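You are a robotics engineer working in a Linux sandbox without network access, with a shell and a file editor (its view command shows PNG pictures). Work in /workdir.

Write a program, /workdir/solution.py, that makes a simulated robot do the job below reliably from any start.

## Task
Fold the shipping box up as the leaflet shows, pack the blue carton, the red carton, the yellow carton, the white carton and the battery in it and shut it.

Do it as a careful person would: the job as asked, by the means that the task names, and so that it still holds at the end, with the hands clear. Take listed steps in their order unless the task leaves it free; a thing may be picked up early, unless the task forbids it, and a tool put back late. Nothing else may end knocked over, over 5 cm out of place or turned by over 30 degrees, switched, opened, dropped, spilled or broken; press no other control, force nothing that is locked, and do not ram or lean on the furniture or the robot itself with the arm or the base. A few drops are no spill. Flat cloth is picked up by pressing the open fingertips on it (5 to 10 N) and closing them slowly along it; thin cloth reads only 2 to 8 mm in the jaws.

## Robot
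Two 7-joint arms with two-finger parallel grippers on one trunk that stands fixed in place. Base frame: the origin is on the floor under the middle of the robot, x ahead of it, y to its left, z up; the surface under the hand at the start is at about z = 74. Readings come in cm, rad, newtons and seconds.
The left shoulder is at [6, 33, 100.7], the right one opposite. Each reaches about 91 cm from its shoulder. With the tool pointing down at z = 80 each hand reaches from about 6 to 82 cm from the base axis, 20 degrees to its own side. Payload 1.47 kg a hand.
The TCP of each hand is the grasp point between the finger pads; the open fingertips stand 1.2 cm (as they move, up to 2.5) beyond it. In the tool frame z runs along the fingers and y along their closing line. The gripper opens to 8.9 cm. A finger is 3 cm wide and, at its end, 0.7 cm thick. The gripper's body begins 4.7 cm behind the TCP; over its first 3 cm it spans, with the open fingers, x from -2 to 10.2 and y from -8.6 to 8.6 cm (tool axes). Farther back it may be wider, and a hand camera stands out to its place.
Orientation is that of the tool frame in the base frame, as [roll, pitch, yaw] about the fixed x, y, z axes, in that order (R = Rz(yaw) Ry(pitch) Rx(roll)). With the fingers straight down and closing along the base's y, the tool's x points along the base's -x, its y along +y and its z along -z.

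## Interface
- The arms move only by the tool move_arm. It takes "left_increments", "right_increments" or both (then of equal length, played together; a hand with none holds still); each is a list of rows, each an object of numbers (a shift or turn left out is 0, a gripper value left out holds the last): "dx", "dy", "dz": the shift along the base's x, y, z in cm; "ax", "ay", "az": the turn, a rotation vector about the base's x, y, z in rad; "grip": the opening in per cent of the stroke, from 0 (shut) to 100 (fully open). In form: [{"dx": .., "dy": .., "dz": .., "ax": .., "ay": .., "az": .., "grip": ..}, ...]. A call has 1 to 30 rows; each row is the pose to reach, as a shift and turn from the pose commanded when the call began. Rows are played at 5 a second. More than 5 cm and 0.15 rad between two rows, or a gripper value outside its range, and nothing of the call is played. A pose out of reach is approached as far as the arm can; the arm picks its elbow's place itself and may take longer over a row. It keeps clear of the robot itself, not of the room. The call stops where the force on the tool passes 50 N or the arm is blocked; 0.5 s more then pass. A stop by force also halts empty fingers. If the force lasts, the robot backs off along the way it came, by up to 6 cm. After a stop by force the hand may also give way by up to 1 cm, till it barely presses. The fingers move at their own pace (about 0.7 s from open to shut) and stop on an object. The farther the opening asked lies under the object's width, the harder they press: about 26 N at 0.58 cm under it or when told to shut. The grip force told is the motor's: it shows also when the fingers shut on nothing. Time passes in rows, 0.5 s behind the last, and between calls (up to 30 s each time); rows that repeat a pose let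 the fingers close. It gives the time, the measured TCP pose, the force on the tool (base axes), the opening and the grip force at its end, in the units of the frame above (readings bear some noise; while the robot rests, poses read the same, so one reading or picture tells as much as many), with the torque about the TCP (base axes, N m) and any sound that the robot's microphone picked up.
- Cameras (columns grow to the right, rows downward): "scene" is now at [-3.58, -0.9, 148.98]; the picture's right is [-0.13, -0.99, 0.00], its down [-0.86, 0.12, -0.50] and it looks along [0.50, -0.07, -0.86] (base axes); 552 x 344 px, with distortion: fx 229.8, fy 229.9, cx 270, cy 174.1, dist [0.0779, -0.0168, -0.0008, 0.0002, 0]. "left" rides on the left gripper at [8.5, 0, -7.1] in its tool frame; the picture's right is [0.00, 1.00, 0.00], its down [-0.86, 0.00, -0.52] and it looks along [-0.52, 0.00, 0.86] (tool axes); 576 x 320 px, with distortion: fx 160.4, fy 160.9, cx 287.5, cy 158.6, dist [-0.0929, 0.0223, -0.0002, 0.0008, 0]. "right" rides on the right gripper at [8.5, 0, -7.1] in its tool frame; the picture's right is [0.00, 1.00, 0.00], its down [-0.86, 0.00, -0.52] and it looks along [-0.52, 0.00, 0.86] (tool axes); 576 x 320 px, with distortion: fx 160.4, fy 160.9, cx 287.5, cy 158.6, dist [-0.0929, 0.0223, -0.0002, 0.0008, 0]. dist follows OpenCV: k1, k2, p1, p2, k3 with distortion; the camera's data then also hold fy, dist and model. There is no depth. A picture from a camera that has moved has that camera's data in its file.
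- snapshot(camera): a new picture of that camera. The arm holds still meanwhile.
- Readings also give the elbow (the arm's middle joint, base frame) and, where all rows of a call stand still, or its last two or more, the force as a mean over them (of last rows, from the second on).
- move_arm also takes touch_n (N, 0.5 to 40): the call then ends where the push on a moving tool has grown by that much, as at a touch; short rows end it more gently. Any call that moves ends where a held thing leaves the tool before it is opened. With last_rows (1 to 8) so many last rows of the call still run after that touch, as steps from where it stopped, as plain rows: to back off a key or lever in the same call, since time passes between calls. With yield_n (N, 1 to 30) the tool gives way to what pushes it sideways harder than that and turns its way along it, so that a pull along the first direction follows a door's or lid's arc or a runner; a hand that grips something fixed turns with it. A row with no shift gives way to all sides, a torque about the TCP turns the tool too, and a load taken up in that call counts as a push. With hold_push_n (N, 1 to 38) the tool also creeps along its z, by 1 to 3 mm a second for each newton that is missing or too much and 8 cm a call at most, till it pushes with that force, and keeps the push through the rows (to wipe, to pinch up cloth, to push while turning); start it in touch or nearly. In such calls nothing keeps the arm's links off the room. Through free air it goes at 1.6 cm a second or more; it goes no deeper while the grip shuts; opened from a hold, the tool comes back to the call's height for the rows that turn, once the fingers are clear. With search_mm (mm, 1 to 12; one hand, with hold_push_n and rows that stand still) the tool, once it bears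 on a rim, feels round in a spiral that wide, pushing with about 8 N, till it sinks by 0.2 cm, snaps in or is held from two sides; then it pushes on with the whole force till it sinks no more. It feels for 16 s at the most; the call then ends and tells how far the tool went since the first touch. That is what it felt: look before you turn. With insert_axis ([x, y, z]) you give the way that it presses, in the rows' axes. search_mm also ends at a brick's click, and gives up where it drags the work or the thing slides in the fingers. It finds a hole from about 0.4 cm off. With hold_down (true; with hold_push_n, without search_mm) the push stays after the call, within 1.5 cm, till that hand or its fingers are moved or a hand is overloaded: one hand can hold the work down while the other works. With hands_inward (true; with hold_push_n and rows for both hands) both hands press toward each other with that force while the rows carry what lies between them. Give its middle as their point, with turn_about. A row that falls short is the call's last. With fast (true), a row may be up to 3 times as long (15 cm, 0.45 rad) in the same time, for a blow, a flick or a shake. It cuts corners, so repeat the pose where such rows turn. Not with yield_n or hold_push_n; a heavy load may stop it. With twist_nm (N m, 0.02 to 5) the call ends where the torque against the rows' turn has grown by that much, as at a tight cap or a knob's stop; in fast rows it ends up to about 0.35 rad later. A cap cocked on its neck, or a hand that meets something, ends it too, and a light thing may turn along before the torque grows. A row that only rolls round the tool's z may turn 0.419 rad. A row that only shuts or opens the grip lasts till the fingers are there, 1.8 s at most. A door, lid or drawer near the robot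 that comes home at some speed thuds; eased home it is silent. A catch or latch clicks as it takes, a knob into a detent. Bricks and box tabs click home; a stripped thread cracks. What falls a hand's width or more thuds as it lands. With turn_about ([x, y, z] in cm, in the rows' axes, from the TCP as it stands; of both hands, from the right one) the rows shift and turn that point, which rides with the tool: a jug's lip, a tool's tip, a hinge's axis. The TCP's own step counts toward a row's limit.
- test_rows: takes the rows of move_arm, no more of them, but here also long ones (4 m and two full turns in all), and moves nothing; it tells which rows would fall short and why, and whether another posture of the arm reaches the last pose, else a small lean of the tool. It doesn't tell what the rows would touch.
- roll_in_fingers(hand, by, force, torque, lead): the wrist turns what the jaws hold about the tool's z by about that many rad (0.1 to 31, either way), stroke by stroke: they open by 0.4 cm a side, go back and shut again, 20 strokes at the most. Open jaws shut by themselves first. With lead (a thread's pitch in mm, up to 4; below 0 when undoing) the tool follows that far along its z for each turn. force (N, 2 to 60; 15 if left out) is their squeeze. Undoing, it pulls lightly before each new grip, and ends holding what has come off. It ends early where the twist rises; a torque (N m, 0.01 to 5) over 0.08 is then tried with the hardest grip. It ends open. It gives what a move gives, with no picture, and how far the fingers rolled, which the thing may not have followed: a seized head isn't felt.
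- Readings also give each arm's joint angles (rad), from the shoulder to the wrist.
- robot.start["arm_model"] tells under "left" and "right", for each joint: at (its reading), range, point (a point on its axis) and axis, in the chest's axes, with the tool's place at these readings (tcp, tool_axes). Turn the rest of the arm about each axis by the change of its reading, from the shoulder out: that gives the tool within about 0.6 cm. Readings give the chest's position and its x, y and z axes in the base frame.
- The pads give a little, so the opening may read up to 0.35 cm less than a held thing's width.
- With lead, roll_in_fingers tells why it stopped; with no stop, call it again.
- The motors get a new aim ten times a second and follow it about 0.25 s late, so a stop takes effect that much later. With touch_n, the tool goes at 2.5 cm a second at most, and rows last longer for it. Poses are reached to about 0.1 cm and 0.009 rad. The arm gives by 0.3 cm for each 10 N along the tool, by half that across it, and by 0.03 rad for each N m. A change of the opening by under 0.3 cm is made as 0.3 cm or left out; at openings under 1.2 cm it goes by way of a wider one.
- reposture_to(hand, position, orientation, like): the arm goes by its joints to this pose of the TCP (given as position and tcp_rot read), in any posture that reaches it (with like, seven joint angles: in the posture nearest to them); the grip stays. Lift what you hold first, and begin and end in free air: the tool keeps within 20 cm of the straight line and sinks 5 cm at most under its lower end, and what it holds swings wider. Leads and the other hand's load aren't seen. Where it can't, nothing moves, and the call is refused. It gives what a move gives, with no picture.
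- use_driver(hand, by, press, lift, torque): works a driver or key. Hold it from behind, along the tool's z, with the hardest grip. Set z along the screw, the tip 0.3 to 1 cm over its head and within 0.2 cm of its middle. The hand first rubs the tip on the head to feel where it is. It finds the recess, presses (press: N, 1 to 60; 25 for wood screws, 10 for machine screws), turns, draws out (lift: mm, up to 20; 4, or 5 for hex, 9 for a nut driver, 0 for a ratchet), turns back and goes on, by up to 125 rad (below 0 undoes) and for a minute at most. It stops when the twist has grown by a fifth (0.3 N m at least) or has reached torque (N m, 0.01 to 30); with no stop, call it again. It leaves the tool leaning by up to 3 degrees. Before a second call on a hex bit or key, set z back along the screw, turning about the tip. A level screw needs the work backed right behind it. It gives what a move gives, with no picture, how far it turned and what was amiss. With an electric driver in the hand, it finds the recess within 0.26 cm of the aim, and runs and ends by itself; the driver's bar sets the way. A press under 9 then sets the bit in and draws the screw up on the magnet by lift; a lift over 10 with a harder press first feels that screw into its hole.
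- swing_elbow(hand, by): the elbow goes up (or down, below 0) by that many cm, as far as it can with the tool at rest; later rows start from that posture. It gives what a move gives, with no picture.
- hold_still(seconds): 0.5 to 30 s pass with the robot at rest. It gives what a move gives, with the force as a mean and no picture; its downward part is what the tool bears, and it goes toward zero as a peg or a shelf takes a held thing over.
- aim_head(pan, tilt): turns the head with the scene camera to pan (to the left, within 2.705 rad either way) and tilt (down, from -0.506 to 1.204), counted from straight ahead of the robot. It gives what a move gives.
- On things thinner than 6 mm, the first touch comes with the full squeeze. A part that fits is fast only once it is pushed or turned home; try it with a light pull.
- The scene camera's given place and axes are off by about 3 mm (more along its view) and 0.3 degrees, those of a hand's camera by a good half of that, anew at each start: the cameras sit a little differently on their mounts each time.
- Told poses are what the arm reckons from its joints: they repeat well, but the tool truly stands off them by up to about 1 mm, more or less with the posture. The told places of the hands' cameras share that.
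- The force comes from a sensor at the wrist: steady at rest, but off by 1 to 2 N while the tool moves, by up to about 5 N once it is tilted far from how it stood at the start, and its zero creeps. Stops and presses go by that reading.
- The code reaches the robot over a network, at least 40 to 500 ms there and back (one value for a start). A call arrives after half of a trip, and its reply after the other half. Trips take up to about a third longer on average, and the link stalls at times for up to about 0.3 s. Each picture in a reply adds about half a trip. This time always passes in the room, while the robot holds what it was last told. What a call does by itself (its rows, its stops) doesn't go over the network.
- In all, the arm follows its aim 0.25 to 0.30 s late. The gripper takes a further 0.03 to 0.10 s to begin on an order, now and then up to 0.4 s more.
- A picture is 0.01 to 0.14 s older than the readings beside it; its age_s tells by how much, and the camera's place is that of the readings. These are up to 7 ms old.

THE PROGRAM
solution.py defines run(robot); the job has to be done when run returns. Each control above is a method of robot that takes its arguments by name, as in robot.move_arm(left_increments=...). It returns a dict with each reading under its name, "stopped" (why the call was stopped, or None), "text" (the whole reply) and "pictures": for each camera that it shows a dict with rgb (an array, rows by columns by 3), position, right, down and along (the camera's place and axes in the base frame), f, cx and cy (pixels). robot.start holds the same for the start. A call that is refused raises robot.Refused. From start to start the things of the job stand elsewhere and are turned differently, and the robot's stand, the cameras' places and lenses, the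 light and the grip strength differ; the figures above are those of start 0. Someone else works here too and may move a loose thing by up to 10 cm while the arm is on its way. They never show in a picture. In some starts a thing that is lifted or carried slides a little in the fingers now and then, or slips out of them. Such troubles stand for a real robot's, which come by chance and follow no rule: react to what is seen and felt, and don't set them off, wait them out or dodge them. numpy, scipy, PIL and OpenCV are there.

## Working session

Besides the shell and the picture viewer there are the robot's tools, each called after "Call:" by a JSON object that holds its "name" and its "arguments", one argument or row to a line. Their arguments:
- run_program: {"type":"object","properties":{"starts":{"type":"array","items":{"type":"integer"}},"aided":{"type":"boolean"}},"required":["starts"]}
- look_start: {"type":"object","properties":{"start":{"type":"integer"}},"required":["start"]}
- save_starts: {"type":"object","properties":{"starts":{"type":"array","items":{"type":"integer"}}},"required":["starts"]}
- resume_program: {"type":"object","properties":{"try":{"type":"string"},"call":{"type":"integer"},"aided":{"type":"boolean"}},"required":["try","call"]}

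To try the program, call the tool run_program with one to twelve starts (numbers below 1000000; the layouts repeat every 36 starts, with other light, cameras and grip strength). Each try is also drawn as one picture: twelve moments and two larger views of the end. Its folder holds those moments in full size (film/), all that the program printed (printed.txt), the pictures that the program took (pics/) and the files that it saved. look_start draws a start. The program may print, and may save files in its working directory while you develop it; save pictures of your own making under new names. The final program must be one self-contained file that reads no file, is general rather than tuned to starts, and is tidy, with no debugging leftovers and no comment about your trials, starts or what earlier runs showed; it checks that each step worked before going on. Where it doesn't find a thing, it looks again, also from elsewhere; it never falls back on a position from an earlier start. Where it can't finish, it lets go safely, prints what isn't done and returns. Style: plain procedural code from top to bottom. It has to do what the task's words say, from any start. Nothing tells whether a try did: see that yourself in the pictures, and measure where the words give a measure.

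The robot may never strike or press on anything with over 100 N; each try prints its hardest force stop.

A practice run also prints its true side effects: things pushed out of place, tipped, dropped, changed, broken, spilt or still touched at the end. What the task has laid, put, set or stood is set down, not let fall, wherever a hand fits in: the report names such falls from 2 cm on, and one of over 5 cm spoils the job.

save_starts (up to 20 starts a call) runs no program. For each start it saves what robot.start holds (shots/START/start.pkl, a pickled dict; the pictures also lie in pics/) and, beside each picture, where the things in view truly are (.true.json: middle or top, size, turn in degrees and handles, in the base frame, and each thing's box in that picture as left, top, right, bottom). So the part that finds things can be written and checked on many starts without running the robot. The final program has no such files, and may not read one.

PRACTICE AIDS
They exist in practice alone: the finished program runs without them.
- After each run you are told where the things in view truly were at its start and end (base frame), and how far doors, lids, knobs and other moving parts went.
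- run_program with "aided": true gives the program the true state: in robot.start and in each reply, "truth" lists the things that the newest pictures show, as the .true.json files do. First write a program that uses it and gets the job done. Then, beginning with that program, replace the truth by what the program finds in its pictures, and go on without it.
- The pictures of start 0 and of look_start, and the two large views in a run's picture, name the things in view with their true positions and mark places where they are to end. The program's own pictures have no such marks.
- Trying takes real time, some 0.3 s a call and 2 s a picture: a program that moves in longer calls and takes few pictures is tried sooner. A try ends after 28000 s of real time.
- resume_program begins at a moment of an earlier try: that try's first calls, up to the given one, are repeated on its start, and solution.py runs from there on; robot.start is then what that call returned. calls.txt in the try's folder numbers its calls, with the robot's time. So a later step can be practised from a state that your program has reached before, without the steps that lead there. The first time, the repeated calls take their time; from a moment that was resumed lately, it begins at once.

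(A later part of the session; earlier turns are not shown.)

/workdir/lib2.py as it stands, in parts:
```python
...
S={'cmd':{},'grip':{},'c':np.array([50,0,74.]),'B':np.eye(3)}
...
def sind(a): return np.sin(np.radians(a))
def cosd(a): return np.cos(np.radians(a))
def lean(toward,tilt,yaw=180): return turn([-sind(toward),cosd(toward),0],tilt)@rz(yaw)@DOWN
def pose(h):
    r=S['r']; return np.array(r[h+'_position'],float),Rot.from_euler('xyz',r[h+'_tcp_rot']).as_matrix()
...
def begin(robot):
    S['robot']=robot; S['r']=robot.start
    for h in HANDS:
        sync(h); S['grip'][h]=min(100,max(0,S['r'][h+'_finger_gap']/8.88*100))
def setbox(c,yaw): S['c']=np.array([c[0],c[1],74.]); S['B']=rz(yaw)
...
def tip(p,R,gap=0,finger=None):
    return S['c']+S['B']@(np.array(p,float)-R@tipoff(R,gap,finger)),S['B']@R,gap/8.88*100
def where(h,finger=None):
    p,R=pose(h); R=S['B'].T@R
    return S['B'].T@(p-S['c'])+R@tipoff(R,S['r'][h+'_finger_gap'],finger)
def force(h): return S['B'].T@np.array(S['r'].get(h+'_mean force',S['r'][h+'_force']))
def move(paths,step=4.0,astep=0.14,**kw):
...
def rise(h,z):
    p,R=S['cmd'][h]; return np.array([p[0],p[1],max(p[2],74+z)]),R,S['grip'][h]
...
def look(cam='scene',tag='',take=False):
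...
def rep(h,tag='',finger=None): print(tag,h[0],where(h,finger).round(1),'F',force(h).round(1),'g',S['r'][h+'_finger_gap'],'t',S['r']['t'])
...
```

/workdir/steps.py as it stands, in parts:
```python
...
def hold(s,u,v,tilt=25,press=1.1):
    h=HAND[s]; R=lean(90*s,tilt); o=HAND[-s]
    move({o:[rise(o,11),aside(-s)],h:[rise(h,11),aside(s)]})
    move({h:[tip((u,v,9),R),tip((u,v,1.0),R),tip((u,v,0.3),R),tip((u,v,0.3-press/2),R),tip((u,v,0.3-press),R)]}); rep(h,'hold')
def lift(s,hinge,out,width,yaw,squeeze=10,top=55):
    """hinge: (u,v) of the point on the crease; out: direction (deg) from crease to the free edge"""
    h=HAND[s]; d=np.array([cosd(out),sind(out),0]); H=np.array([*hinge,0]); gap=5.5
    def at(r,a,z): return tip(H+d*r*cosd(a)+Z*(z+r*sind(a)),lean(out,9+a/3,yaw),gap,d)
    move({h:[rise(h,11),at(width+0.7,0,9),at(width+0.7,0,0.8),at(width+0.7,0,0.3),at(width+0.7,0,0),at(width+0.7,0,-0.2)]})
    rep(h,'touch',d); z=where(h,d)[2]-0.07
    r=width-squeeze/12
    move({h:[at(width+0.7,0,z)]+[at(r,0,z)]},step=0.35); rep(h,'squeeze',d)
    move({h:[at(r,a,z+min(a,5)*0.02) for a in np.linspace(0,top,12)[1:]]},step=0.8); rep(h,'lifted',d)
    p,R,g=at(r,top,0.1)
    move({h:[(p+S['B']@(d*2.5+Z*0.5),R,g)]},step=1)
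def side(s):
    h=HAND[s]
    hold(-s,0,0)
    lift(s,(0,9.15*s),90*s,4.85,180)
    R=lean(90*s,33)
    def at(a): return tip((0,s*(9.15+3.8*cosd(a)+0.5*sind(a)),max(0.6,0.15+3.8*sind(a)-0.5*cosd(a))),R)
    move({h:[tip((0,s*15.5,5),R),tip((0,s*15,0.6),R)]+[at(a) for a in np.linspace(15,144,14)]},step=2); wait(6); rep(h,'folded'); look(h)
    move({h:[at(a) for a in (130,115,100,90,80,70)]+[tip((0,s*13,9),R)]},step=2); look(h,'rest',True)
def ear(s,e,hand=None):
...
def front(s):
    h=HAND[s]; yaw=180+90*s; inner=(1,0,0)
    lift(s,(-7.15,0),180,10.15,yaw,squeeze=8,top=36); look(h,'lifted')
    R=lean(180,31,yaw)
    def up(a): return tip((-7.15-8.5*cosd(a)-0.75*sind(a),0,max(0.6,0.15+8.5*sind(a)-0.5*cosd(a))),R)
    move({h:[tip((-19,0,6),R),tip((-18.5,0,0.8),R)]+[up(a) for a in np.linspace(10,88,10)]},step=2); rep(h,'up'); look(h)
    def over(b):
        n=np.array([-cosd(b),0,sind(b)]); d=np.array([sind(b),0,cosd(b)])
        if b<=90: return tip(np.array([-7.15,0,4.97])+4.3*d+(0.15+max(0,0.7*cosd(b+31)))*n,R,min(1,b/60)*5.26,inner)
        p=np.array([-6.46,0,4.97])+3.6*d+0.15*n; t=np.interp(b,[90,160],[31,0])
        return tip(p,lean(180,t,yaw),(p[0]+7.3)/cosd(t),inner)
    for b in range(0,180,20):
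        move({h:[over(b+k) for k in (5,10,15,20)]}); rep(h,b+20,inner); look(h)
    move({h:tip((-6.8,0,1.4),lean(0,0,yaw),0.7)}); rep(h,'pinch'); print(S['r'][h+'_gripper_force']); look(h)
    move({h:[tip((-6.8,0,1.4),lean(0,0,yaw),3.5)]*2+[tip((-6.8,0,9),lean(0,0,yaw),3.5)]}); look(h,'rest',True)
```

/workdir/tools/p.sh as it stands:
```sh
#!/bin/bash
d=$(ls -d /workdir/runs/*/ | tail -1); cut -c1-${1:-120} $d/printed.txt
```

Call:
{"name": "run_program", "arguments": {
  "starts": [26],
  "aided": true
}}

```text
start 26: the program ran to its end; ended at 150 s after 67 calls; force stops 0; side effects: order box is still touched; picture: runs/021_start26/film.png
truly, at the start (base frame, cm): shipping box middle [42.8, -6.5, 74.1], turned -95.0 degrees; carton middle [63.1, -27.7, 75.0], turned 95.0 degrees; shipping box inside top [42.9, -6.5, 74.3], turned -95.0 degrees; carton middle [39.1, 17.5, 75.0], turned 117.0 degrees; carton middle [50.7, -27.2, 74.9], turned -70.0 degrees; carton middle [50.8, 23.1, 75.0], turned -21.0 degrees; battery middle [65.8, 28.1, 74.8], turned -55.0 degrees; polish bottle middle [39.2, 32.0, 78.4], turned -90.0 degrees; shipping box right back ear middle [51.3, -18.9, 74.1], turned to 0.0 degrees (shut 90.0, open 0.0); duster middle [54.8, 36.1, 76.0], its own corners [[48.4, 43.3, 76.8], [53.5, 35.3, 74.1], [51.8, 30.9, 75.9], [60.0, 44.0, 74.1]], 26% lying open; shipping box right lid wing middle [60.7, -18.6, 74.1], turned to 0.0 degrees (shut 90.0, open 0.0); oil bottle middle [39.2, 38.5, 77.8], turned -90.0 degrees; shipping box left side middle [43.8, 5.0, 74.1], turned to 0.0 degrees (shut 90.0, open 0.0); shipping box left back ear middle [53.3, 4.1, 74.1], turned to 0.0 degrees (shut 90.0, open 0.0); shipping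 box right side middle [41.8, -18.1, 74.1], turned to 0.0 degrees (shut 90.0, open 0.0); pick tin middle [32.2, 35.5, 75.4], turned -90.0 degrees
truly, at the end (base frame, cm): shipping box middle [43.6, -6.4, 74.1], turned -95.0 degrees; carton middle [63.1, -27.7, 75.0], turned 95.0 degrees; shipping box inside top [43.8, -6.4, 74.3], turned -95.0 degrees; carton middle [39.1, 17.5, 75.0], turned 117.0 degrees; carton middle [50.7, -27.2, 74.9], turned -70.0 degrees; carton middle [50.8, 23.1, 75.0], turned -21.0 degrees; shipping box back wall middle [53.2, -7.2, 74.1], turned to 0.1 degrees (shut 90.0, open 0.0); shipping box left side middle [44.6, 5.1, 74.2], turned to 0.1 degrees (shut 90.0, open 0.0); shipping box right front ear middle [36.6, -12.6, 77.0], turned to 96.8 degrees (shut 90.0, open 0.0); shipping box front wall middle [34.1, -5.6, 74.2], turned to 0.7 degrees (shut 90.0, open 0.0); shipping box left back ear middle [54.1, 4.3, 74.2], turned to 0.2 degrees (shut 90.0, open 0.0); shipping box right side middle [42.8, -16.0, 76.5], turned to 79.5 degrees (shut 90.0, open 0.0); shipping box wall top middle [31.4, -5.4, 74.2], turned to -0.8 degrees (shut 90.0, open 0.0); shipping box inner wall middle [28.7, -5.2, 74.2], turned to -0.6 degrees (shut 90.0, open 0.0); shipping box right back ear middle [52.3, -16.8, 76.5], turned to -1.2 degrees (shut 90.0, open 0.0); shipping box left front ear middle [34.9, 5.9, 74.2], turned to 0.0 degrees (shut 90.0, open 0.0)
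truly, parts that move: shipping box right back ear turns from 90 (shut) to 0 (open) degrees: 0 at the start, -1.7 to 0 on the way, -1.2 at the end; shipping box right lid wing turns from 90 (shut) to 0 (open) degrees: 0 at the start, 0 to 0 on the way, 0 at the end; shipping box left side turns from 90 (shut) to 0 (open) degrees: 0 at the start, 0 to 0.1 on the way, 0.1 at the end; shipping box left back ear turns from 90 (shut) to 0 (open) degrees: 0 at the start, 0 to 0.2 on the way, 0.2 at the end; shipping box right side turns from 90 (shut) to 0 (open) degrees: 0 at the start, 0 to 135.2 on the way, 79.5 at the end; shipping box lid turns from 90 (shut) to 0 (open) degrees: -0 at the start, -0.1 to -0 on the way, -0.1 at the end; shipping box right front ear turns from 90 (shut) to 0 (open) degrees: -0 at the start, -1.7 to 167.1 on the way, 96.8 at the end; shipping box left front ear turns from 90 (shut) to 0 (open) degrees: -0 at the start, -0 to -0 on the way, 0 at the end
3.9  0.1] F [-0.6 10.4  2. ] g 5.76 t 50.1
lifted l [-0.  11.5  3.4] F [-0.1 -0.   0.4] g 5.5 t 53.9
folded l [-0.1  6.3  2.8] F [-0.1 -0.1  0.4] g 0.0 t 67.6
  box[43.1, -6.2, 74.1] -5/0  : rbe=-1 rfe=-1 rs=79
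  box[43.1, -6.2, 74.1] -5/0  rest: rbe=-1 rfe=-1 rs=79
pinched l [-1.7  7.6  2.6] F [-0.1 -0.1 -0. ] g 1.66 t 82.2
  box[43.3, -6.2, 74.1] -5/0  : rbe=-1 rfe=-1 rs=79
  box[43.3, -6.2, 74.1] -5/0  rest: rbe=-1 rfe=-1 rs=79
hold l [2.1 1.4 0.3] F [-6.3  4.7 19.5] g 0.0 t 92.1
pinched r [-1.6 -7.7  2.5] F [ 0.5 -0.8 -0.2] g 1.66 t 102.8
  box[43.5, -6.3, 74.1] -5/0  : rbe=-1 rfe=167 rs=92
  box[43.5, -6.3, 74.1] -5/0  rest: rbe=-1 rfe=97 rs=80
  box[43.5, -6.3, 74.1] -5/0  : rbe=-1 rfe=97 rs=80
touch r [-18.1  -0.1   0. ] F [-2.1 -2.5  6.8] g 5.6 t 111.1
squeeze r [-17.2   0.1   0.1] F [-9.  -1.2  5.1] g 5.73 t 113.0
lifted r [-14.8   0.    5.6] F [-0.4  0.1 -0.4] g 5.5 t 116.1
  box[43.6, -6.4, 74.1] -5/0  lifted: fw=1 iw=-1 rbe=-1 rfe=97 rs=80 wt=-1
up r [-8.2  0.   8.6] F [-0.7 -0.1 -0.1] g 0.0 t 122.6
  box[43.6, -6.4, 74.1] -5/0  : fw=1 iw=-1 rbe=-1 rfe=97 rs=80 wt=-1
20 r [-6.3 -0.   9.2] F [-0.6  0.2 -0.4] g 1.73 t 124.8
  box[43.6, -6.4, 74.1] -5/0  : fw=1 iw=-1 rbe=-1 rfe=97 rs=80 wt=-1
40 r [-4.7 -0.   8.5] F [-0.4  0.2 -0.1] g 3.52 t 127.0
  box[43.6, -6.4, 74.1] -5/0  : fw=1 iw=-1 rbe=-1 rfe=97 rs=80 wt=-1
60 r [-3.6 -0.   7.2] F [-0.5  0.1 -0.2] g 5.18 t 129.2
  box[43.6, -6.4, 74.1] -5/0  : fw=1 iw=-1 rbe=-1 rfe=97 rs=80 wt=-1
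80 r [-3.  -0.   5.8] F [-0.6  0.1 -0.4] g 5.18 t 131.4
  box[43.6, -6.4, 74.1] -5/0  : fw=1 iw=-1 rbe=-1 rfe=97 rs=80 wt=-1
100 r [-2.9 -0.   4.5] F [-0.7 -0.1 -0.1] g 4.93 t 134.3
  box[43.6, -6.4, 74.1] -5/0  : fw=1 iw=-1 rbe=-1 rfe=97 rs=80 wt=-1
120 r [-3.3 -0.   3.3] F [-0.5 -0.  -0.4] g 4.13 t 137.0
  box[43.6, -6.4, 74.1] -5/0  : fw=1 iw=-1 rbe=-1 rfe=97 rs=80 wt=-1
140 r [-4.1  0.   2.3] F [-0.3  0.2 -0.3] g 3.23 t 139.7
  box[43.6, -6.4, 74.1] -5/0  : fw=1 iw=-1 rbe=-1 rfe=97 rs=80 wt=-1
160 r [-5.1 -0.   1.7] F [-0.3  0.2 -0.1] g 2.24 t 141.9
  box[43.6, -6.4, 74.1] -5/0  : fw=1 iw=-1 rbe=-1 rfe=97 rs=80 wt=-1
180 r [-6.3 -0.   1.3] F [-0.4  0.2 -0.3] g 0.99 t 144.1
  box[43.6, -6.4, 74.1] -5/0  : fw=1 iw=-1 rbe=-1 rfe=97 rs=80 wt=-1
pinch r [-6.8 -0.   1.4] F [-0.2 -0.1 -0.1] g 0.64 t 146.2
0.1
  box[43.6, -6.4, 74.1] -5/0  : fw=1 iw=-1 rbe=-1 rfe=97 rs=80 wt=-1
  box[43.6, -6.4, 74.1] -5/0  rest: fw=1 iw=-1 rbe=-1 rfe=97 rs=80 wt=-1
  box[43.6, -6.4, 74.1] -5/0  : fw=1 iw=-1 rbe=-1 rfe=97 rs=80 wt=-1
```

```bash
cd /workdir; tools/p.sh 200 | head -30
```

```text
home l [-3.4 30.3 24.7] F [ 0.   0.  -0.5] g 8.9 t 3.9
home r [  0.7 -17.5  24.8] F [-0.2  0.1 -0.1] g 8.9 t 8.0
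hold l [ 0.  -0.2  0.3] F [-6.1  3.4 18.3] g 0.0 t 13.0
touch r [ -0.  -14.8   0. ] F [-1.3 -1.4  6.1] g 5.57 t 16.0
squeeze r [  0.  -13.9   0.1] F [ -0.1 -11.4   4.6] g 5.76 t 18.1
lifted r [  0.  -12.3   3.5] F [ -1.3 -11.3   5.6] g 5.73 t 21.2
folded r [ 0.  -6.5  2.8] F [ 0.1 -2.9  2.6] g 0.0 t 34.8
  box[43.1, -6.3, 74.1] -5/0  : rbe=-2 rfe=-2 rs=135
  box[43.1, -6.3, 74.1] -5/0  rest: rbe=-1 rfe=-1 rs=79
hold r [0.1 0.1 0.3] F [-6.6 -5.5 26.8] g 0.0 t 44.9
touch l [-0.  14.6  0. ] F [-0.9 -0.1  2.7] g 5.5 t 48.0
squeeze l [ 0.  13.9  0.1] F [-0.6 10.4  2. ] g 5.76 t 50.1
lifted l [-0.  11.5  3.4] F [-0.1 -0.   0.4] g 5.5 t 53.9
folded l [-0.1  6.3  2.8] F [-0.1 -0.1  0.4] g 0.0 t 67.6
  box[43.1, -6.2, 74.1] -5/0  : rbe=-1 rfe=-1 rs=79
  box[43.1, -6.2, 74.1] -5/0  rest: rbe=-1 rfe=-1 rs=79
pinched l [-1.7  7.6  2.6] F [-0.1 -0.1 -0. ] g 1.66 t 82.2
  box[43.3, -6.2, 74.1] -5/0  : rbe=-1 rfe=-1 rs=79
  box[43.3, -6.2, 74.1] -5/0  rest: rbe=-1 rfe=-1 rs=79
hold l [2.1 1.4 0.3] F [-6.3  4.7 19.5] g 0.0 t 92.1
pinched r [-1.6 -7.7  2.5] F [ 0.5 -0.8 -0.2] g 1.66 t 102.8
  box[43.5, -6.3, 74.1] -5/0  : rbe=-1 rfe=167 rs=92
  box[43.5, -6.3, 74.1] -5/0  rest: rbe=-1 rfe=97 rs=80
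  box[43.5, -6.3, 74.1] -5/0  : rbe=-1 rfe=97 rs=80
touch r [-18.1  -0.1   0. ] F [-2.1 -2.5  6.8] g 5.6 t 111.1
squeeze r [-17.2   0.1   0.1] F [-9.  -1.2  5.1] g 5.73 t 113.0
lifted r [-14.8   0.    5.6] F [-0.4  0.1 -0.4] g 5.5 t 116.1
  box[43.6, -6.4, 74.1] -5/0  lifted: fw=1 iw=-1 rbe=-1 rfe=97 rs=80 wt=-1
up r [-8.2  0.   8.6] F [-0.7 -0.1 -0.1] g 0.0 t 122.6
  box[43.6, -6.4, 74.1] -5/0  : fw=1 iw=-1 rbe=-1 rfe=97 rs=80 wt=-1
```

```bash
cd /workdir; sed -n 12,24p runs/021_start26/calls.txt; cat lib2.py steps.py > solution.py; cat >> solution.py <<'E'
def run(robot):
    begin(robot); setbox((43.1,-6.3),-5)
    h='left'; d=np.array([0,1.,0])
    def show(tag):
        robot.snapshot(camera='left')
    def st(tag):
        r=robot.snapshot(camera='left'); T=r['truth']; T=T.get('things',T) if isinstance(T,dict) else T
        a=[t['now'] for t in T if t['name']=='shipping box left side']
        R=S['B'].T@pose(h)[1]
        print(tag,where(h,d),force(h),S['r'][h+'_finger_gap'],'tilt %.1f'%np.degrees(np.arcsin(-R[1,2])),a,S['r']['t'])
    st('start')
    p,R=S['cmd'][h]; g=5.5/8.88*100
    for k in range(1,13):
        move({h:[(p+Z*0.07*k,R,g)]}); st(k)
E
```

```text
12 38.2 s move_arm
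13 38.6 s snapshot
14 42.0 s move_arm
15 44.9 s move_arm
16 48.0 s move_arm
17 50.1 s move_arm
18 53.9 s move_arm
19 55.4 s move_arm
20 60.7 s move_arm
21 67.6 s hold_still
22 67.9 s snapshot
23 70.8 s move_arm
24 71.1 s snapshot
```

Call:
{"name": "resume_program", "arguments": {
  "try": "021_start26",
  "call": 17,
  "aided": true
}}

```text
start 26: the program ran to its end; ended at 71 s after 25 calls; force stops 0; side effects: order box is still touched; picture: runs/022_start26/film.png
truly, at the start (base frame, cm): shipping box middle [42.8, -6.5, 74.1], turned -95.0 degrees; carton middle [63.1, -27.7, 75.0], turned 95.0 degrees; shipping box inside top [42.9, -6.5, 74.3], turned -95.0 degrees; carton middle [39.1, 17.5, 75.0], turned 117.0 degrees; carton middle [50.7, -27.2, 74.9], turned -70.0 degrees; carton middle [50.8, 23.1, 75.0], turned -21.0 degrees; battery middle [65.8, 28.1, 74.8], turned -55.0 degrees; polish bottle middle [39.2, 32.0, 78.4], turned -90.0 degrees; shipping box right back ear middle [51.3, -18.9, 74.1], turned to 0.0 degrees (shut 90.0, open 0.0); duster middle [54.8, 36.1, 76.0], its own corners [[48.4, 43.3, 76.8], [53.5, 35.3, 74.1], [51.8, 30.9, 75.9], [60.0, 44.0, 74.1]], 26% lying open; shipping box right lid wing middle [60.7, -18.6, 74.1], turned to 0.0 degrees (shut 90.0, open 0.0); oil bottle middle [39.2, 38.5, 77.8], turned -90.0 degrees; shipping box left side middle [43.8, 5.0, 74.1], turned to 0.0 degrees (shut 90.0, open 0.0); shipping box left back ear middle [53.3, 4.1, 74.1], turned to 0.0 degrees (shut 90.0, open 0.0); shipping box right side middle [41.8, -18.1, 74.1], turned to 0.0 degrees (shut 90.0, open 0.0); pick tin middle [32.2, 35.5, 75.4], turned -90.0 degrees
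truly, at the end (base frame, cm): shipping box middle [43.1, -6.2, 74.1], turned -95.0 degrees; shipping box inside top [43.3, -6.3, 74.3], turned -95.0 degrees; carton middle [39.1, 17.5, 75.0], turned 117.0 degrees; carton middle [50.7, -27.2, 74.9], turned -70.0 degrees; carton middle [50.8, 23.1, 75.0], turned -21.0 degrees; battery middle [65.8, 28.1, 74.8], turned -55.0 degrees; shipping box left side middle [44.1, 5.3, 74.1], turned to 0.1 degrees (shut 90.0, open 0.0); shipping box right side middle [42.3, -15.8, 76.5], turned to 79.3 degrees (shut 90.0, open 0.0); shipping box back wall middle [52.7, -7.1, 74.1], turned to 0.1 degrees (shut 90.0, open 0.0); shipping box left back ear middle [53.6, 4.4, 74.2], turned to 0.2 degrees (shut 90.0, open 0.0); shipping box front wall middle [33.6, -5.4, 74.1], turned to 0.0 degrees (shut 90.0, open 0.0); shipping box left front ear middle [34.4, 6.1, 74.2], turned to 0.0 degrees (shut 90.0, open 0.0); shipping box right back ear middle [51.8, -16.7, 76.5], turned to -1.3 degrees (shut 90.0, open 0.0); shipping box wall top middle [30.8, -5.2, 74.2], turned to -0.0 degrees (shut 90.0, open 0.0); shipping box right front ear middle [32.6, -15.0, 76.5], turned to -1.3 degrees (shut 90.0, open 0.0); shipping box inner wall middle [28.2, -5.0, 74.2], turned to -0.0 degrees (shut 90.0, open 0.0)
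truly, parts that move: shipping box right back ear turns from 90 (shut) to 0 (open) degrees: 0 at the start, -1.7 to 0 on the way, -1.3 at the end; shipping box right lid wing turns from 90 (shut) to 0 (open) degrees: 0 at the start, 0 to 0 on the way, -0 at the end; shipping box left side turns from 90 (shut) to 0 (open) degrees: 0 at the start, 0 to 1.9 on the way, 0.1 at the end; shipping box left back ear turns from 90 (shut) to 0 (open) degrees: 0 at the start, 0 to 0.2 on the way, 0.2 at the end; shipping box right side turns from 90 (shut) to 0 (open) degrees: 0 at the start, 0 to 135.2 on the way, 79.3 at the end; shipping box lid turns from 90 (shut) to 0 (open) degrees: -0 at the start, -0 to -0 on the way, -0 at the end; shipping box right front ear turns from 90 (shut) to 0 (open) degrees: -0 at the start, -1.7 to -0 on the way, -1.3 at the end; shipping box left front ear turns from 90 (shut) to 0 (open) degrees: -0 at the start, -0 to -0 on the way, 0 at the end
start [ 0.01 13.93  0.07] [-0.61 10.39  2.  ] 5.76 tilt 8.5 [0.0] 50.1
1 [ 0.01 13.93  0.08] [-0.4 10.3  1. ] 5.76 tilt 8.5 [0.0] 51.7
2 [ 0.01 13.9   0.14] [ 0.03 10.04 -0.1 ] 5.73 tilt 8.5 [0.8] 53.3
3 [ 0.01 13.9   0.14] [ 0.03 10.04 -0.1 ] 5.73 tilt 8.5 [0.8] 54.9
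4 [ 0.03 13.89  0.24] [ 0.14  9.85 -0.2 ] 5.73 tilt 8.5 [1.9] 56.5
5 [-0.01 13.13  0.4 ] [0.37 0.33 0.4 ] 5.5 tilt 9.1 [0.0] 58.1
6 [-0.01 13.16  0.45] [-0.1  -0.01  0.1 ] 5.5 tilt 9.2 [0.0] 60.5
7 [-0.02 13.15  0.45] [ 0.12 -0.19 -0.1 ] 5.5 tilt 9.2 [0.0] 62.2
8 [-0.04 13.12  0.59] [-0.08 -0.21  0.2 ] 5.5 tilt 9.2 [0.0] 63.9
9 [-0.04 13.12  0.58] [ 0.02 -0.2  -0.2 ] 5.5 tilt 9.2 [0.0] 65.5
10 [-0.07 13.11  0.71] [ 0.01 -0.1   0.1 ] 5.5 tilt 9.2 [0.0] 67.2
11 [ 0.01 13.13  0.82] [ 0.13 -0.29  0.2 ] 5.5 tilt 9.2 [0.0] 68.8
12 [-0.   13.12  0.81] [ 0.03 -0.3  -0.1 ] 5.5 tilt 9.2 [0.0] 70.5
```

```bash
cd /workdir; head -34 runs/012_start0/printed.txt | cut -c1-140; echo; head -40 runs/011_start0/printed.txt | cut -c1-140; tail -16 runs/011_start0/solution.py
```

```text
  touch right [  0.01 -14.61   0.09] [-0.47 -0.17  3.1 ]
   short left [ 0.05 -0.05  0.97] head pan, tilt: [-0.134, 1.044]
    left tip [0.07 0.97 0.43] F [-7.62  3.4  19.1 ] gap 0.0 t 10.2
    right tip [  0.02 -11.56   0.57] F [0.85 0.31 2.6 ] gap 6.29 t 11.1
-14.1 [ -0.07 -14.13   0.1 ] [ 0.22 -0.03  0.1 ] [-7.24  3.22 18.9 ]
-13.8 [ -0.01 -14.     0.09] [ 0.3  -2.87  0.9 ] [-7.02  3.19 18.9 ]
-13.6 [ -0.   -13.96   0.09] [-0.52 -5.3   2.6 ] [-6.92  3.23 18.9 ]
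-13.4 [  0.   -13.95   0.1 ] [-0.62 -7.36  4.  ] [-7.02  3.19 18.7 ]
-13.3 [  0.01 -13.92   0.09] [-0.89 -8.95  4.7 ] [-6.61  3.24 18.6 ]
-13.2 [  0.01 -13.9    0.09] [-1.26 -9.4   5.4 ] [-6.58  3.46 18.6 ]
-13.1 [  0.01 -13.85   0.09] [ -1.35 -10.92   5.5 ] [-6.23  3.37 18.3 ]
5 [  0.03 -13.8    0.26] [ 0.48 -9.51 -0.1 ] [-5.93  4.01 18.7 ]
  [right] : box[49.8, -0.7, 74.1] -20 tilt 0 rs=2 ls=0 rbe=0 rfe=0 bw=0 fw=0 wt=-0 lbe=0 lfe=0
10 [  0.08 -13.74   0.65] [ 0.01 -9.68 -0.4 ] [-5.66  4.43 18.5 ]
  [right] : box[49.8, -0.7, 74.1] -20 tilt 0 rs=6 ls=0 rbe=0 bw=0 rfe=0 fw=0 wt=-0 lbe=0 lfe=0
15 [  0.09 -13.65   0.96] [ 1.27 -9.33 -1.3 ] [-5.11  4.1  18.2 ]
  [right] : box[49.8, -0.7, 74.1] -20 tilt 0 rs=10 ls=0 rbe=0 bw=0 rfe=0 fw=0 wt=-0 lbe=0 lfe=0
20 [  0.1  -13.57   1.26] [ 0.41 -9.32 -1.4 ] [-5.12  4.42 18.4 ]
  [right] : box[49.9, -0.7, 74.1] -20 tilt 0 rs=14 ls=0 bw=0 rbe=0 rfe=0 fw=0 wt=-0 lbe=0 lfe=0
25 [  0.09 -13.46   1.6 ] [ 2.68 -8.82 -1.5 ] [-5.03  4.77 18.4 ]
  [right] : box[49.9, -0.7, 74.1] -20 tilt 0 rs=18 ls=0 bw=0 rbe=0 fw=0 rfe=0 wt=-0 lbe=0 lfe=0
30 [  0.11 -13.33   1.8 ] [  0.3  -11.06  -0.3 ] [-4.97  4.89 18.3 ]
  [right] : box[49.9, -0.6, 74.1] -20 tilt 0 rs=20 ls=0 bw=0 rbe=0 fw=0 rfe=0 wt=-0 lbe=0 lfe=0
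40 [  0.13 -12.97   2.53] [ -0.01 -11.39   1.5 ] [-4.85  5.15 18.2 ]
  [right] : box[49.9, -0.6, 74.1] -20 tilt 0 rs=29 ls=0 bw=0 fw=0 rbe=0 rfe=0 wt=-0 lbe=0 lfe=0
50 [  0.13 -12.45   3.31] [  0.35 -11.47   4.2 ] [-4.38  5.01 18.  ]
  [right] : box[49.9, -0.6, 74.1] -20 tilt 0 rs=40 ls=0 bw=0 fw=0 rbe=0 rfe=0 wt=-0 lbe=0 lfe=0
60 [  0.14 -11.88   3.84] [ -0.78 -13.05   9.  ] [-4.26  5.26 18.  ]
  [right] : box[49.9, -0.6, 74.1] -20 tilt 0 rs=49 ls=0 bw=0 fw=0 rbe=0 rfe=0 wt=-0 lbe=0 lfe=0
  [right] released: box[49.9, -0.6, 74.1] -20 tilt 0 rs=21 ls=0 bw=0 fw=0 rfe=0 rbe=0 wt=-0 lbe=0 lfe=0
   75 right tip [  0.02 -10.77   3.62] F [ 0.54 -3.53 -0.7 ] gap 0.0 t 41.2
  [right] held: box[50.0, -0.5, 74.1] -20 tilt 0 rs=72 ls=0 bw=0 fw=0 rfe=0 rbe=0 wt=-0 lbe=0 lfe=0
  [right] released: box[50.0, -0.5, 74.1] -20 tilt 0 rs=27 ls=0 bw=0 fw=0 rfe=0 rbe=0 wt=-0 lbe=0 lfe=0
   90 right tip [-0.07 -9.72  3.92] F [ 0.04 -2.75 -1.5 ] gap 0.0 t 47.4

  touch right [  0.01 -14.61   0.09] [-0.47 -0.17  3.1 ]
    left tip [0.03 0.99 0.43] F [-4.61  1.84 11.7 ] gap 0.0 t 9.8
    right tip [  0.02 -11.54   0.58] F [0.05 0.44 2.4 ] gap 6.29 t 10.8
-14.3 [ -0.09 -14.27   0.12] [-0.23  0.34  0.  ] [-4.55  1.96 11.7 ]
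-14.1 [ -0.02 -14.14   0.09] [ 0.13 -0.06  0.3 ] [-4.1   1.91 11.5 ]
-13.9 [ -0.   -13.99   0.11] [ 0.57 -1.28 -0.1 ] [-4.55  1.96 11.7 ]
-13.8 [ -0.   -13.95   0.11] [ 1.49 -3.5   0.4 ] [-4.42  1.9  11.6 ]
-13.7 [  0.   -13.95   0.09] [-0.42 -4.41  1.5 ] [-4.2   2.19 11.6 ]
-13.6 [ -0.   -13.93   0.1 ] [-0.57 -5.74  2.3 ] [-4.1   1.91 11.4 ]
5 [  0.05 -13.85   0.44] [ 0.27 -5.12 -0.8 ] [-3.8   2.55 11.4 ]
  [right] : box[49.7, -0.7, 74.1] -20 tilt 0 rs=4 ls=0 rbe=0 bw=0 rfe=0 fw=0 wt=-0 lbe=0 lfe=0
10 [  0.05 -13.82   0.83] [ 1.8  -4.66 -1.9 ] [-3.73  2.37 11.4 ]
  [right] : box[49.7, -0.7, 74.1] -20 tilt 0 rs=8 ls=0 rbe=0 bw=0 rfe=0 fw=0 wt=-0 lbe=0 lfe=0
20 [  0.02 -13.32   1.72] [0.03 0.22 0.2 ] [-3.36  2.5  11.5 ]
  [right] : box[49.7, -0.7, 74.1] -20 tilt 0 rs=0 ls=0 bw=0 fw=0 rbe=0 rfe=0 wt=-0 lbe=0 lfe=0
30 [ -0.04 -13.02   2.38] [0.41 0.04 0.  ] [-3.44  2.15 11.4 ]
  [right] : box[49.7, -0.7, 74.1] -20 tilt 0 rs=0 ls=0 bw=0 fw=0 rbe=0 rfe=0 wt=-0 lbe=0 lfe=0
40 [ -0.04 -12.55   3.02] [ 0.18  0.38 -0.2 ] [-3.13  2.16 11.1 ]
  [right] : box[49.7, -0.7, 74.1] -20 tilt 0 rs=0 ls=0 bw=0 fw=0 rfe=0 rbe=0 wt=-0 lbe=0 lfe=0
50 [ -0.06 -12.04   3.58] [ 0.35 -0.09 -0.1 ] [-3.32  2.41 11.4 ]
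  [right] : box[49.7, -0.7, 74.1] -20 tilt 0 rs=0 ls=0 bw=0 fw=0 rbe=0 rfe=0 wt=-0 lbe=0 lfe=0
60 [ -0.07 -11.44   3.99] [ 0.21  0.29 -0.4 ] [-3.22  2.13 11.3 ]
  [right] : box[49.7, -0.7, 74.1] -20 tilt 0 rs=0 ls=0 bw=0 fw=0 rbe=0 rfe=0 wt=-0 lbe=0 lfe=0
  [right] released: box[49.7, -0.7, 74.1] -20 tilt 0 rs=0 ls=0 bw=0 fw=0 rbe=0 rfe=0 wt=-0 lbe=0 lfe=-0
        move(right=tip((0,v,z),RR,g,off)); print(v,where('right',off),force('right'),force('left'))
        if force('right')[1]<-4.5: break
    r=-9.15-v
    for a in (5,10,20,30,40,50,60):
        move(right=tip((0,-9.15-r*cosd(a),0.1+r*sind(a)),rx(9+a/3),g,off),step=0.2); print(a,where('right',off),force('right'),force('left'))
        look('right')
    move(right=tip((0,-16,z+r*sind(a)),rx(30),g,off),step=0.5);look('right','released')
    if ANG['right side']<5: return
    RR=rx(35)
    move(right=tip((0,-17,4),RR,0))
    move(right=tip((0,-16,0.8),RR,0))
    for amax in (75,90,105,120,140,160):
        def at(a): return tip((0,-9.15-3.8*cosd(a)-0.5*sind(a),max(0.6,0.15+3.8*sind(a)-0.5*cosd(a))),rx(35),0)
        move(right=[at(a) for a in np.linspace(20,amax,10)]); rep('right',amax); look('right','held'); 
        move(right=[at(a) for a in np.linspace(amax,20,10)]); look('right','released')
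    robot.hold_still(seconds=20); look('right','later')
```

```bash
cd /workdir; python3 - <<'E'
s=open('steps.py').read()
a=s.index('def lift'); b=s.index('def side')
s=s[:a]+'''def lift(s,hinge,out,width,yaw,squeeze=0.85,top=55):
    """hinge: (u,v) of the point on the crease; out: direction (deg) from crease to the free edge"""
    h=HAND[s]; d=np.array([cosd(out),sind(out),0]); H=np.array([*hinge,0]); gap=6
    def at(r,a,z): return tip(H+d*r*cosd(a)+Z*(z+r*sind(a)),lean(out,6+a/3,yaw),gap,d)
    r=width-squeeze
    move({h:[rise(h,11),at(width+0.6,0,9),at(width+0.6,0,0.8),at(width+0.6,0,0.2),at(width+0.6,0,-0.15),at(width+0.6,0,-0.3),at(width,0,-0.35),at(r+0.3,0,-0.4),at(r,0,-0.45)]})
    print(where(h,d),force(h))
    move({h:[at(r,0,z) for z in (-0.35,-0.25,-0.15,-0.05,0.05)]}); print(where(h,d),force(h))
    move({h:[at(r,a,0.05) for a in (1.5,3,6,9)]}); print(where(h,d),force(h)); look(h)
    move({h:[at(r,a,0.1) for a in np.linspace(9,top,10)[1:]]},step=0.8); rep(h,'lifted',d); look(h)
    ok=force(h)@d>3
    p,R,g=at(r,top,0.1)
    move({h:[(p+S['B']@(d*2.5+Z*0.5),R,g)]},step=1)
    if not ok: raise SystemExit
'''+s[b:]
s=s.replace("def side(s):\n    h=HAND[s]\n    hold(-s,0,0)\n","def side(s):\n    h=HAND[s]\n").replace("squeeze=8,top=36","squeeze=0.7,top=36")
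open('steps.py','w').write(s)
E
cat lib2.py steps.py > solution.py; cat >> solution.py <<'E'
def run(robot):
  try:
    begin(robot); setbox((43.1,-6.3),-5)
    side(1); ear(1,-1)
    hold(1,2,1.5); ear(-1,-1); look('scene')
    front(-1); look('scene')
  except SystemExit: pass
E
```

```text
(no output)
```

Call:
{"name": "resume_program", "arguments": {
  "try": "021_start26",
  "call": 15,
  "aided": true
}}

```text
start 26: the program ran to its end; ended at 123 s after 32 calls; force stops 1, the hardest at 50 N; side effects: order box is still touched; picture: runs/023_start26/film.png
truly, at the start (base frame, cm): shipping box middle [42.8, -6.5, 74.1], turned -95.0 degrees; carton middle [63.1, -27.7, 75.0], turned 95.0 degrees; shipping box inside top [42.9, -6.5, 74.3], turned -95.0 degrees; carton middle [39.1, 17.5, 75.0], turned 117.0 degrees; carton middle [50.7, -27.2, 74.9], turned -70.0 degrees; carton middle [50.8, 23.1, 75.0], turned -21.0 degrees; battery middle [65.8, 28.1, 74.8], turned -55.0 degrees; polish bottle middle [39.2, 32.0, 78.4], turned -90.0 degrees; shipping box right back ear middle [51.3, -18.9, 74.1], turned to 0.0 degrees (shut 90.0, open 0.0); duster middle [54.8, 36.1, 76.0], its own corners [[48.4, 43.3, 76.8], [53.5, 35.3, 74.1], [51.8, 30.9, 75.9], [60.0, 44.0, 74.1]], 26% lying open; shipping box right lid wing middle [60.7, -18.6, 74.1], turned to 0.0 degrees (shut 90.0, open 0.0); oil bottle middle [39.2, 38.5, 77.8], turned -90.0 degrees; shipping box left side middle [43.8, 5.0, 74.1], turned to 0.0 degrees (shut 90.0, open 0.0); shipping box left back ear middle [53.3, 4.1, 74.1], turned to 0.0 degrees (shut 90.0, open 0.0); shipping box right side middle [41.8, -18.1, 74.1], turned to 0.0 degrees (shut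 90.0, open 0.0); pick tin middle [32.2, 35.5, 75.4], turned -90.0 degrees
truly, at the end (base frame, cm): shipping box middle [43.6, -6.5, 74.1], turned -95.0 degrees; carton middle [63.1, -27.7, 75.0], turned 95.0 degrees; shipping box inside top [43.8, -6.5, 74.3], turned -95.0 degrees; carton middle [39.1, 17.5, 75.0], turned 117.0 degrees; carton middle [50.7, -27.2, 74.9], turned -70.0 degrees; carton middle [50.8, 23.1, 75.0], turned -21.0 degrees; shipping box left side middle [44.5, 3.0, 76.5], turned to 80.0 degrees (shut 90.0, open 0.0); shipping box back wall middle [53.1, -7.4, 74.1], turned to 0.1 degrees (shut 90.0, open 0.0); shipping box inner wall middle [28.6, -5.2, 74.3], turned to 1.1 degrees (shut 90.0, open 0.0); shipping box wall top middle [31.3, -5.4, 74.2], turned to 1.3 degrees (shut 90.0, open 0.0); shipping box left front ear middle [37.8, 0.7, 77.0], turned to 96.8 degrees (shut 90.0, open 0.0); shipping box left back ear middle [53.9, 2.2, 76.5], turned to -1.1 degrees (shut 90.0, open 0.0); shipping box front wall middle [34.0, -5.7, 74.2], turned to 0.5 degrees (shut 90.0, open 0.0); shipping box right front ear middle [36.6, -12.6, 77.0], turned to 97.4 degrees (shut 90.0, open 0.0); shipping box right side middle [42.7, -16.1, 76.5], turned to 79.6 degrees (shut 90.0, open 0.0); shipping box right back ear middle [52.2, -17.0, 76.5], turned to -1.3 degrees (shut 90.0, open 0.0)
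truly, parts that move: shipping box right back ear turns from 90 (shut) to 0 (open) degrees: 0 at the start, -1.7 to 0 on the way, -1.3 at the end; shipping box right lid wing turns from 90 (shut) to 0 (open) degrees: 0 at the start, 0 to 0 on the way, -0 at the end; shipping box left side turns from 90 (shut) to 0 (open) degrees: 0 at the start, 0 to 135.9 on the way, 80 at the end; shipping box left back ear turns from 90 (shut) to 0 (open) degrees: 0 at the start, -2.9 to 0.2 on the way, -1.1 at the end; shipping box right side turns from 90 (shut) to 0 (open) degrees: 0 at the start, 0 to 135.2 on the way, 79.6 at the end; shipping box lid turns from 90 (shut) to 0 (open) degrees: -0 at the start, -0.1 to -0 on the way, -0.1 at the end; shipping box right front ear turns from 90 (shut) to 0 (open) degrees: -0 at the start, -1.7 to 167.6 on the way, 97.4 at the end; shipping box left front ear turns from 90 (shut) to 0 (open) degrees: -0 at the start, -2.9 to 166 on the way, 96.8 at the end
[ 0.14 13.98 -0.02] [-1.93 11.68 11.3 ]
[ 0.1  13.97  0.03] [ 1.29 10.55  1.8 ]
[ 0.13 13.91  0.53] [ 1.84 10.   -0.5 ]
  box[43.1, -6.3, 74.1] -5/0  : ls=6 rbe=-1 rfe=-1 rs=79
lifted l [ 0.2 12.3  3.6] F [-3.7 12.1  7.5] g 6.27 t 56.0
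  box[43.1, -6.3, 74.1] -5/0  : ls=47 rbe=-1 rfe=-1 rs=79
folded l [0.1 6.7 2.7] F [-0.5  4.5  2. ] g 0.0 t 71.0
  box[43.1, -6.3, 74.1] -5/0  : lbe=-3 lfe=-3 ls=136 rbe=-1 rfe=-1 rs=79
  box[43.2, -6.3, 74.1] -5/0  rest: lbe=-1 lfe=-1 ls=80 rbe=-1 rfe=-1 rs=79
pinched l [-1.5  7.6  2.4] F [0.5 0.2 0.2] g 1.76 t 85.5
  box[43.4, -6.4, 74.1] -6/0  : lbe=-1 lfe=166 ls=89 rbe=-1 rfe=-1 rs=79
  box[43.4, -6.4, 74.1] -6/0  rest: lbe=-1 lfe=97 ls=80 rbe=-1 rfe=-1 rs=79
   NOTE stopped in row 4 (left hand): the force on the tool passed its limit at 50 N (the readings are from after the stop); the commanded pose is now the measured one
hold l [2.1 1.6 0.3] F [-4.5  2.5 16.2] g 0.0 t 92.9
pinched r [-1.8 -8.   2.3] F [-0.   0.1  0.1] g 1.76 t 103.6
  box[43.5, -6.5, 74.1] -5/0  : lbe=-1 lfe=97 ls=80 rbe=-1 rfe=168 rs=86
  box[43.5, -6.5, 74.1] -5/0  rest: lbe=-1 lfe=97 ls=80 rbe=-1 rfe=97 rs=80
  box[43.5, -6.5, 74.1] -5/0  : lbe=-1 lfe=97 ls=80 rbe=-1 rfe=97 rs=80
[-17.43  -0.2    0.03] [-10.52  -1.32  18.1 ]
[-17.23  -0.22   0.06] [-7.55  1.45  5.7 ]
[-16.76  -0.33   1.4 ] [-0.31  0.07 -0.3 ]
  box[43.6, -6.5, 74.1] -5/0  : iw=1 lbe=-1 lfe=97 ls=80 rbe=-1 rfe=97 rs=80 wt=1
lifted r [-15.   -0.4   5.5] F [-0.7  0.2 -0.4] g 6.02 t 120.5
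  box[43.6, -6.5, 74.1] -5/0  : iw=1 lbe=-1 lfe=97 ls=80 rbe=-1 rfe=97 rs=80 wt=1
```

```bash
cd /workdir; tools/p.sh 200 | head -16
```

```text
[ 0.14 13.98 -0.02] [-1.93 11.68 11.3 ]
[ 0.1  13.97  0.03] [ 1.29 10.55  1.8 ]
[ 0.13 13.91  0.53] [ 1.84 10.   -0.5 ]
  box[43.1, -6.3, 74.1] -5/0  : ls=6 rbe=-1 rfe=-1 rs=79
lifted l [ 0.2 12.3  3.6] F [-3.7 12.1  7.5] g 6.27 t 56.0
  box[43.1, -6.3, 74.1] -5/0  : ls=47 rbe=-1 rfe=-1 rs=79
folded l [0.1 6.7 2.7] F [-0.5  4.5  2. ] g 0.0 t 71.0
  box[43.1, -6.3, 74.1] -5/0  : lbe=-3 lfe=-3 ls=136 rbe=-1 rfe=-1 rs=79
  box[43.2, -6.3, 74.1] -5/0  rest: lbe=-1 lfe=-1 ls=80 rbe=-1 rfe=-1 rs=79
pinched l [-1.5  7.6  2.4] F [0.5 0.2 0.2] g 1.76 t 85.5
  box[43.4, -6.4, 74.1] -6/0  : lbe=-1 lfe=166 ls=89 rbe=-1 rfe=-1 rs=79
  box[43.4, -6.4, 74.1] -6/0  rest: lbe=-1 lfe=97 ls=80 rbe=-1 rfe=-1 rs=79
   NOTE stopped in row 4 (left hand): the force on the tool passed its limit at 50 N (the readings are from after the stop); the commanded pose is now the measured one
hold l [2.1 1.6 0.3] F [-4.5  2.5 16.2] g 0.0 t 92.9
pinched r [-1.8 -8.   2.3] F [-0.   0.1  0.1] g 1.76 t 103.6
  box[43.5, -6.5, 74.1] -5/0  : lbe=-1 lfe=97 ls=80 rbe=-1 rfe=168 rs=86
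```

```bash
cd /workdir; cat runs/023_start26/calls.txt | tail -34; ls runs/023_start26/film runs/023_start26/pics | head -80
```

```text
14 42.0 s move_arm
15 44.9 s move_arm
16 49.1 s move_arm
17 51.0 s move_arm
18 52.7 s move_arm
19 53.1 s snapshot
20 56.0 s move_arm
21 56.3 s snapshot
22 58.8 s move_arm
23 64.2 s move_arm
24 71.0 s hold_still
25 71.4 s snapshot
26 74.4 s move_arm
27 74.8 s snapshot
28 81.7 s move_arm
29 85.5 s hold_still
30 85.9 s snapshot
31 88.2 s move_arm
32 88.5 s snapshot
33 90.2 s move_arm
34 92.9 s move_arm
35 99.8 s move_arm
36 103.6 s hold_still
37 104.0 s snapshot
38 106.2 s move_arm
39 106.6 s snapshot
40 107.1 s snapshot
41 113.0 s move_arm
42 115.0 s move_arm
43 117.2 s move_arm
44 117.6 s snapshot
45 120.5 s move_arm
46 120.9 s snapshot
47 122.5 s move_arm
runs/023_start26/film:
00_0s.png
01_13s.png
02_18s.png
03_35s.png
04_49s.png
05_56s.png
06_71s.png
07_82s.png
08_100s.png
09_107s.png
10_113s.png
11_123s.png

runs/023_start26/pics:
027_left.json
027_left.png
030_left.json
030_left.png
036_left.json
036_left.png
038_left.json
038_left.png
042_left.json
042_left.png
045_left.json
045_left.png
051_right.json
051_right.png
054_right.json
054_right.png
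055_scene.json
055_scene.png
060_right.json
060_right.png
063_right.json
063_right.png
```

View /workdir/runs/023_start26/film.png

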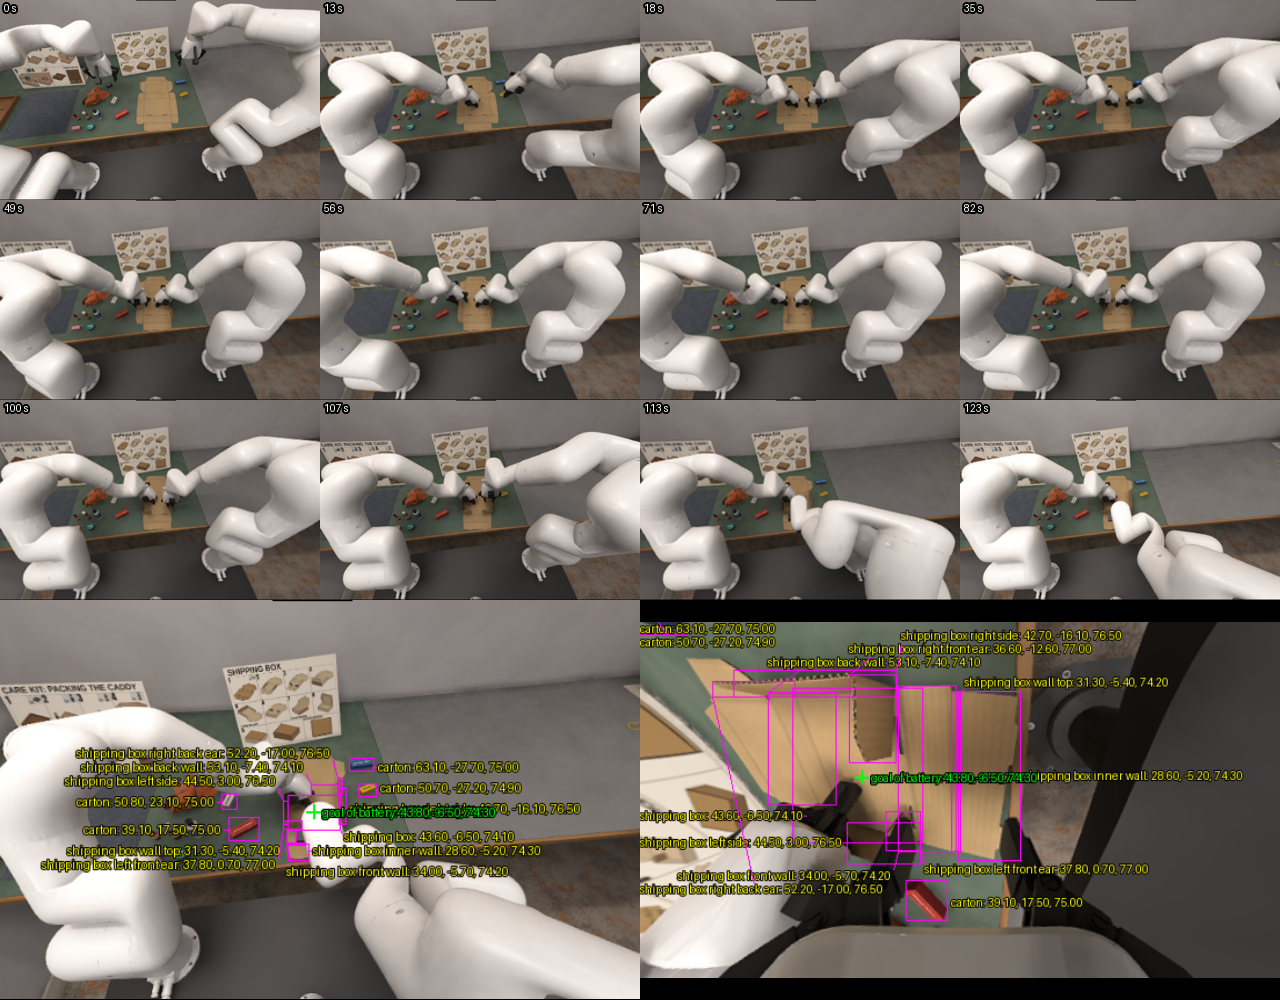

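```bash
cd /workdir; cat lib2.py steps.py > solution.py; cat >> solution.py <<'E'
def run(robot):
    begin(robot); setbox((43.6,-6.5),-5.5)
    h='right'; d=np.array([-1.,0,0]); H=np.array([-7.15,0,0]); gap=6
    def at(r,a,z,t=6): return tip(H+d*r*cosd(a)+Z*(z+r*sind(a)),lean(180,t+a/3,90),gap,d)
    def st(tag,pic=False):
        a=''
        if pic:
            r=robot.snapshot(camera='right'); T=r['truth']; T=T.get('things',T) if isinstance(T,dict) else T
            a=[(t['name'][13:15],t['now']) for t in T if t['name'][13:] in('front wall','wall top','inner wall')]
        R=S['B'].T@pose(h)[1]
        print(tag,where(h,d),force(h),S['r'][h+'_finger_gap'],R[:,2],a)
    for sq in (0.7,1.0):
        r=10.15-sq
        move({h:[rise(h,5),at(10.75,0,3),at(10.75,0,0.8)]}); st('free',True)
        move({h:[at(10.75,0,0.2),at(10.75,0,-0.3),at(r,0,-0.45)]},step=0.4); st('in')
        for z in (-0.1,0.1): move({h:at(r,0,z)}); st(z)
        for a in (1,2,3,4.5,6,8,10,13):
            move({h:at(r,a,0.1)},step=0.1); st(a,a in(2,4.5,8,13))
            if force(h)@d<2: break
        else: return
E
```

```text
(no output)
```

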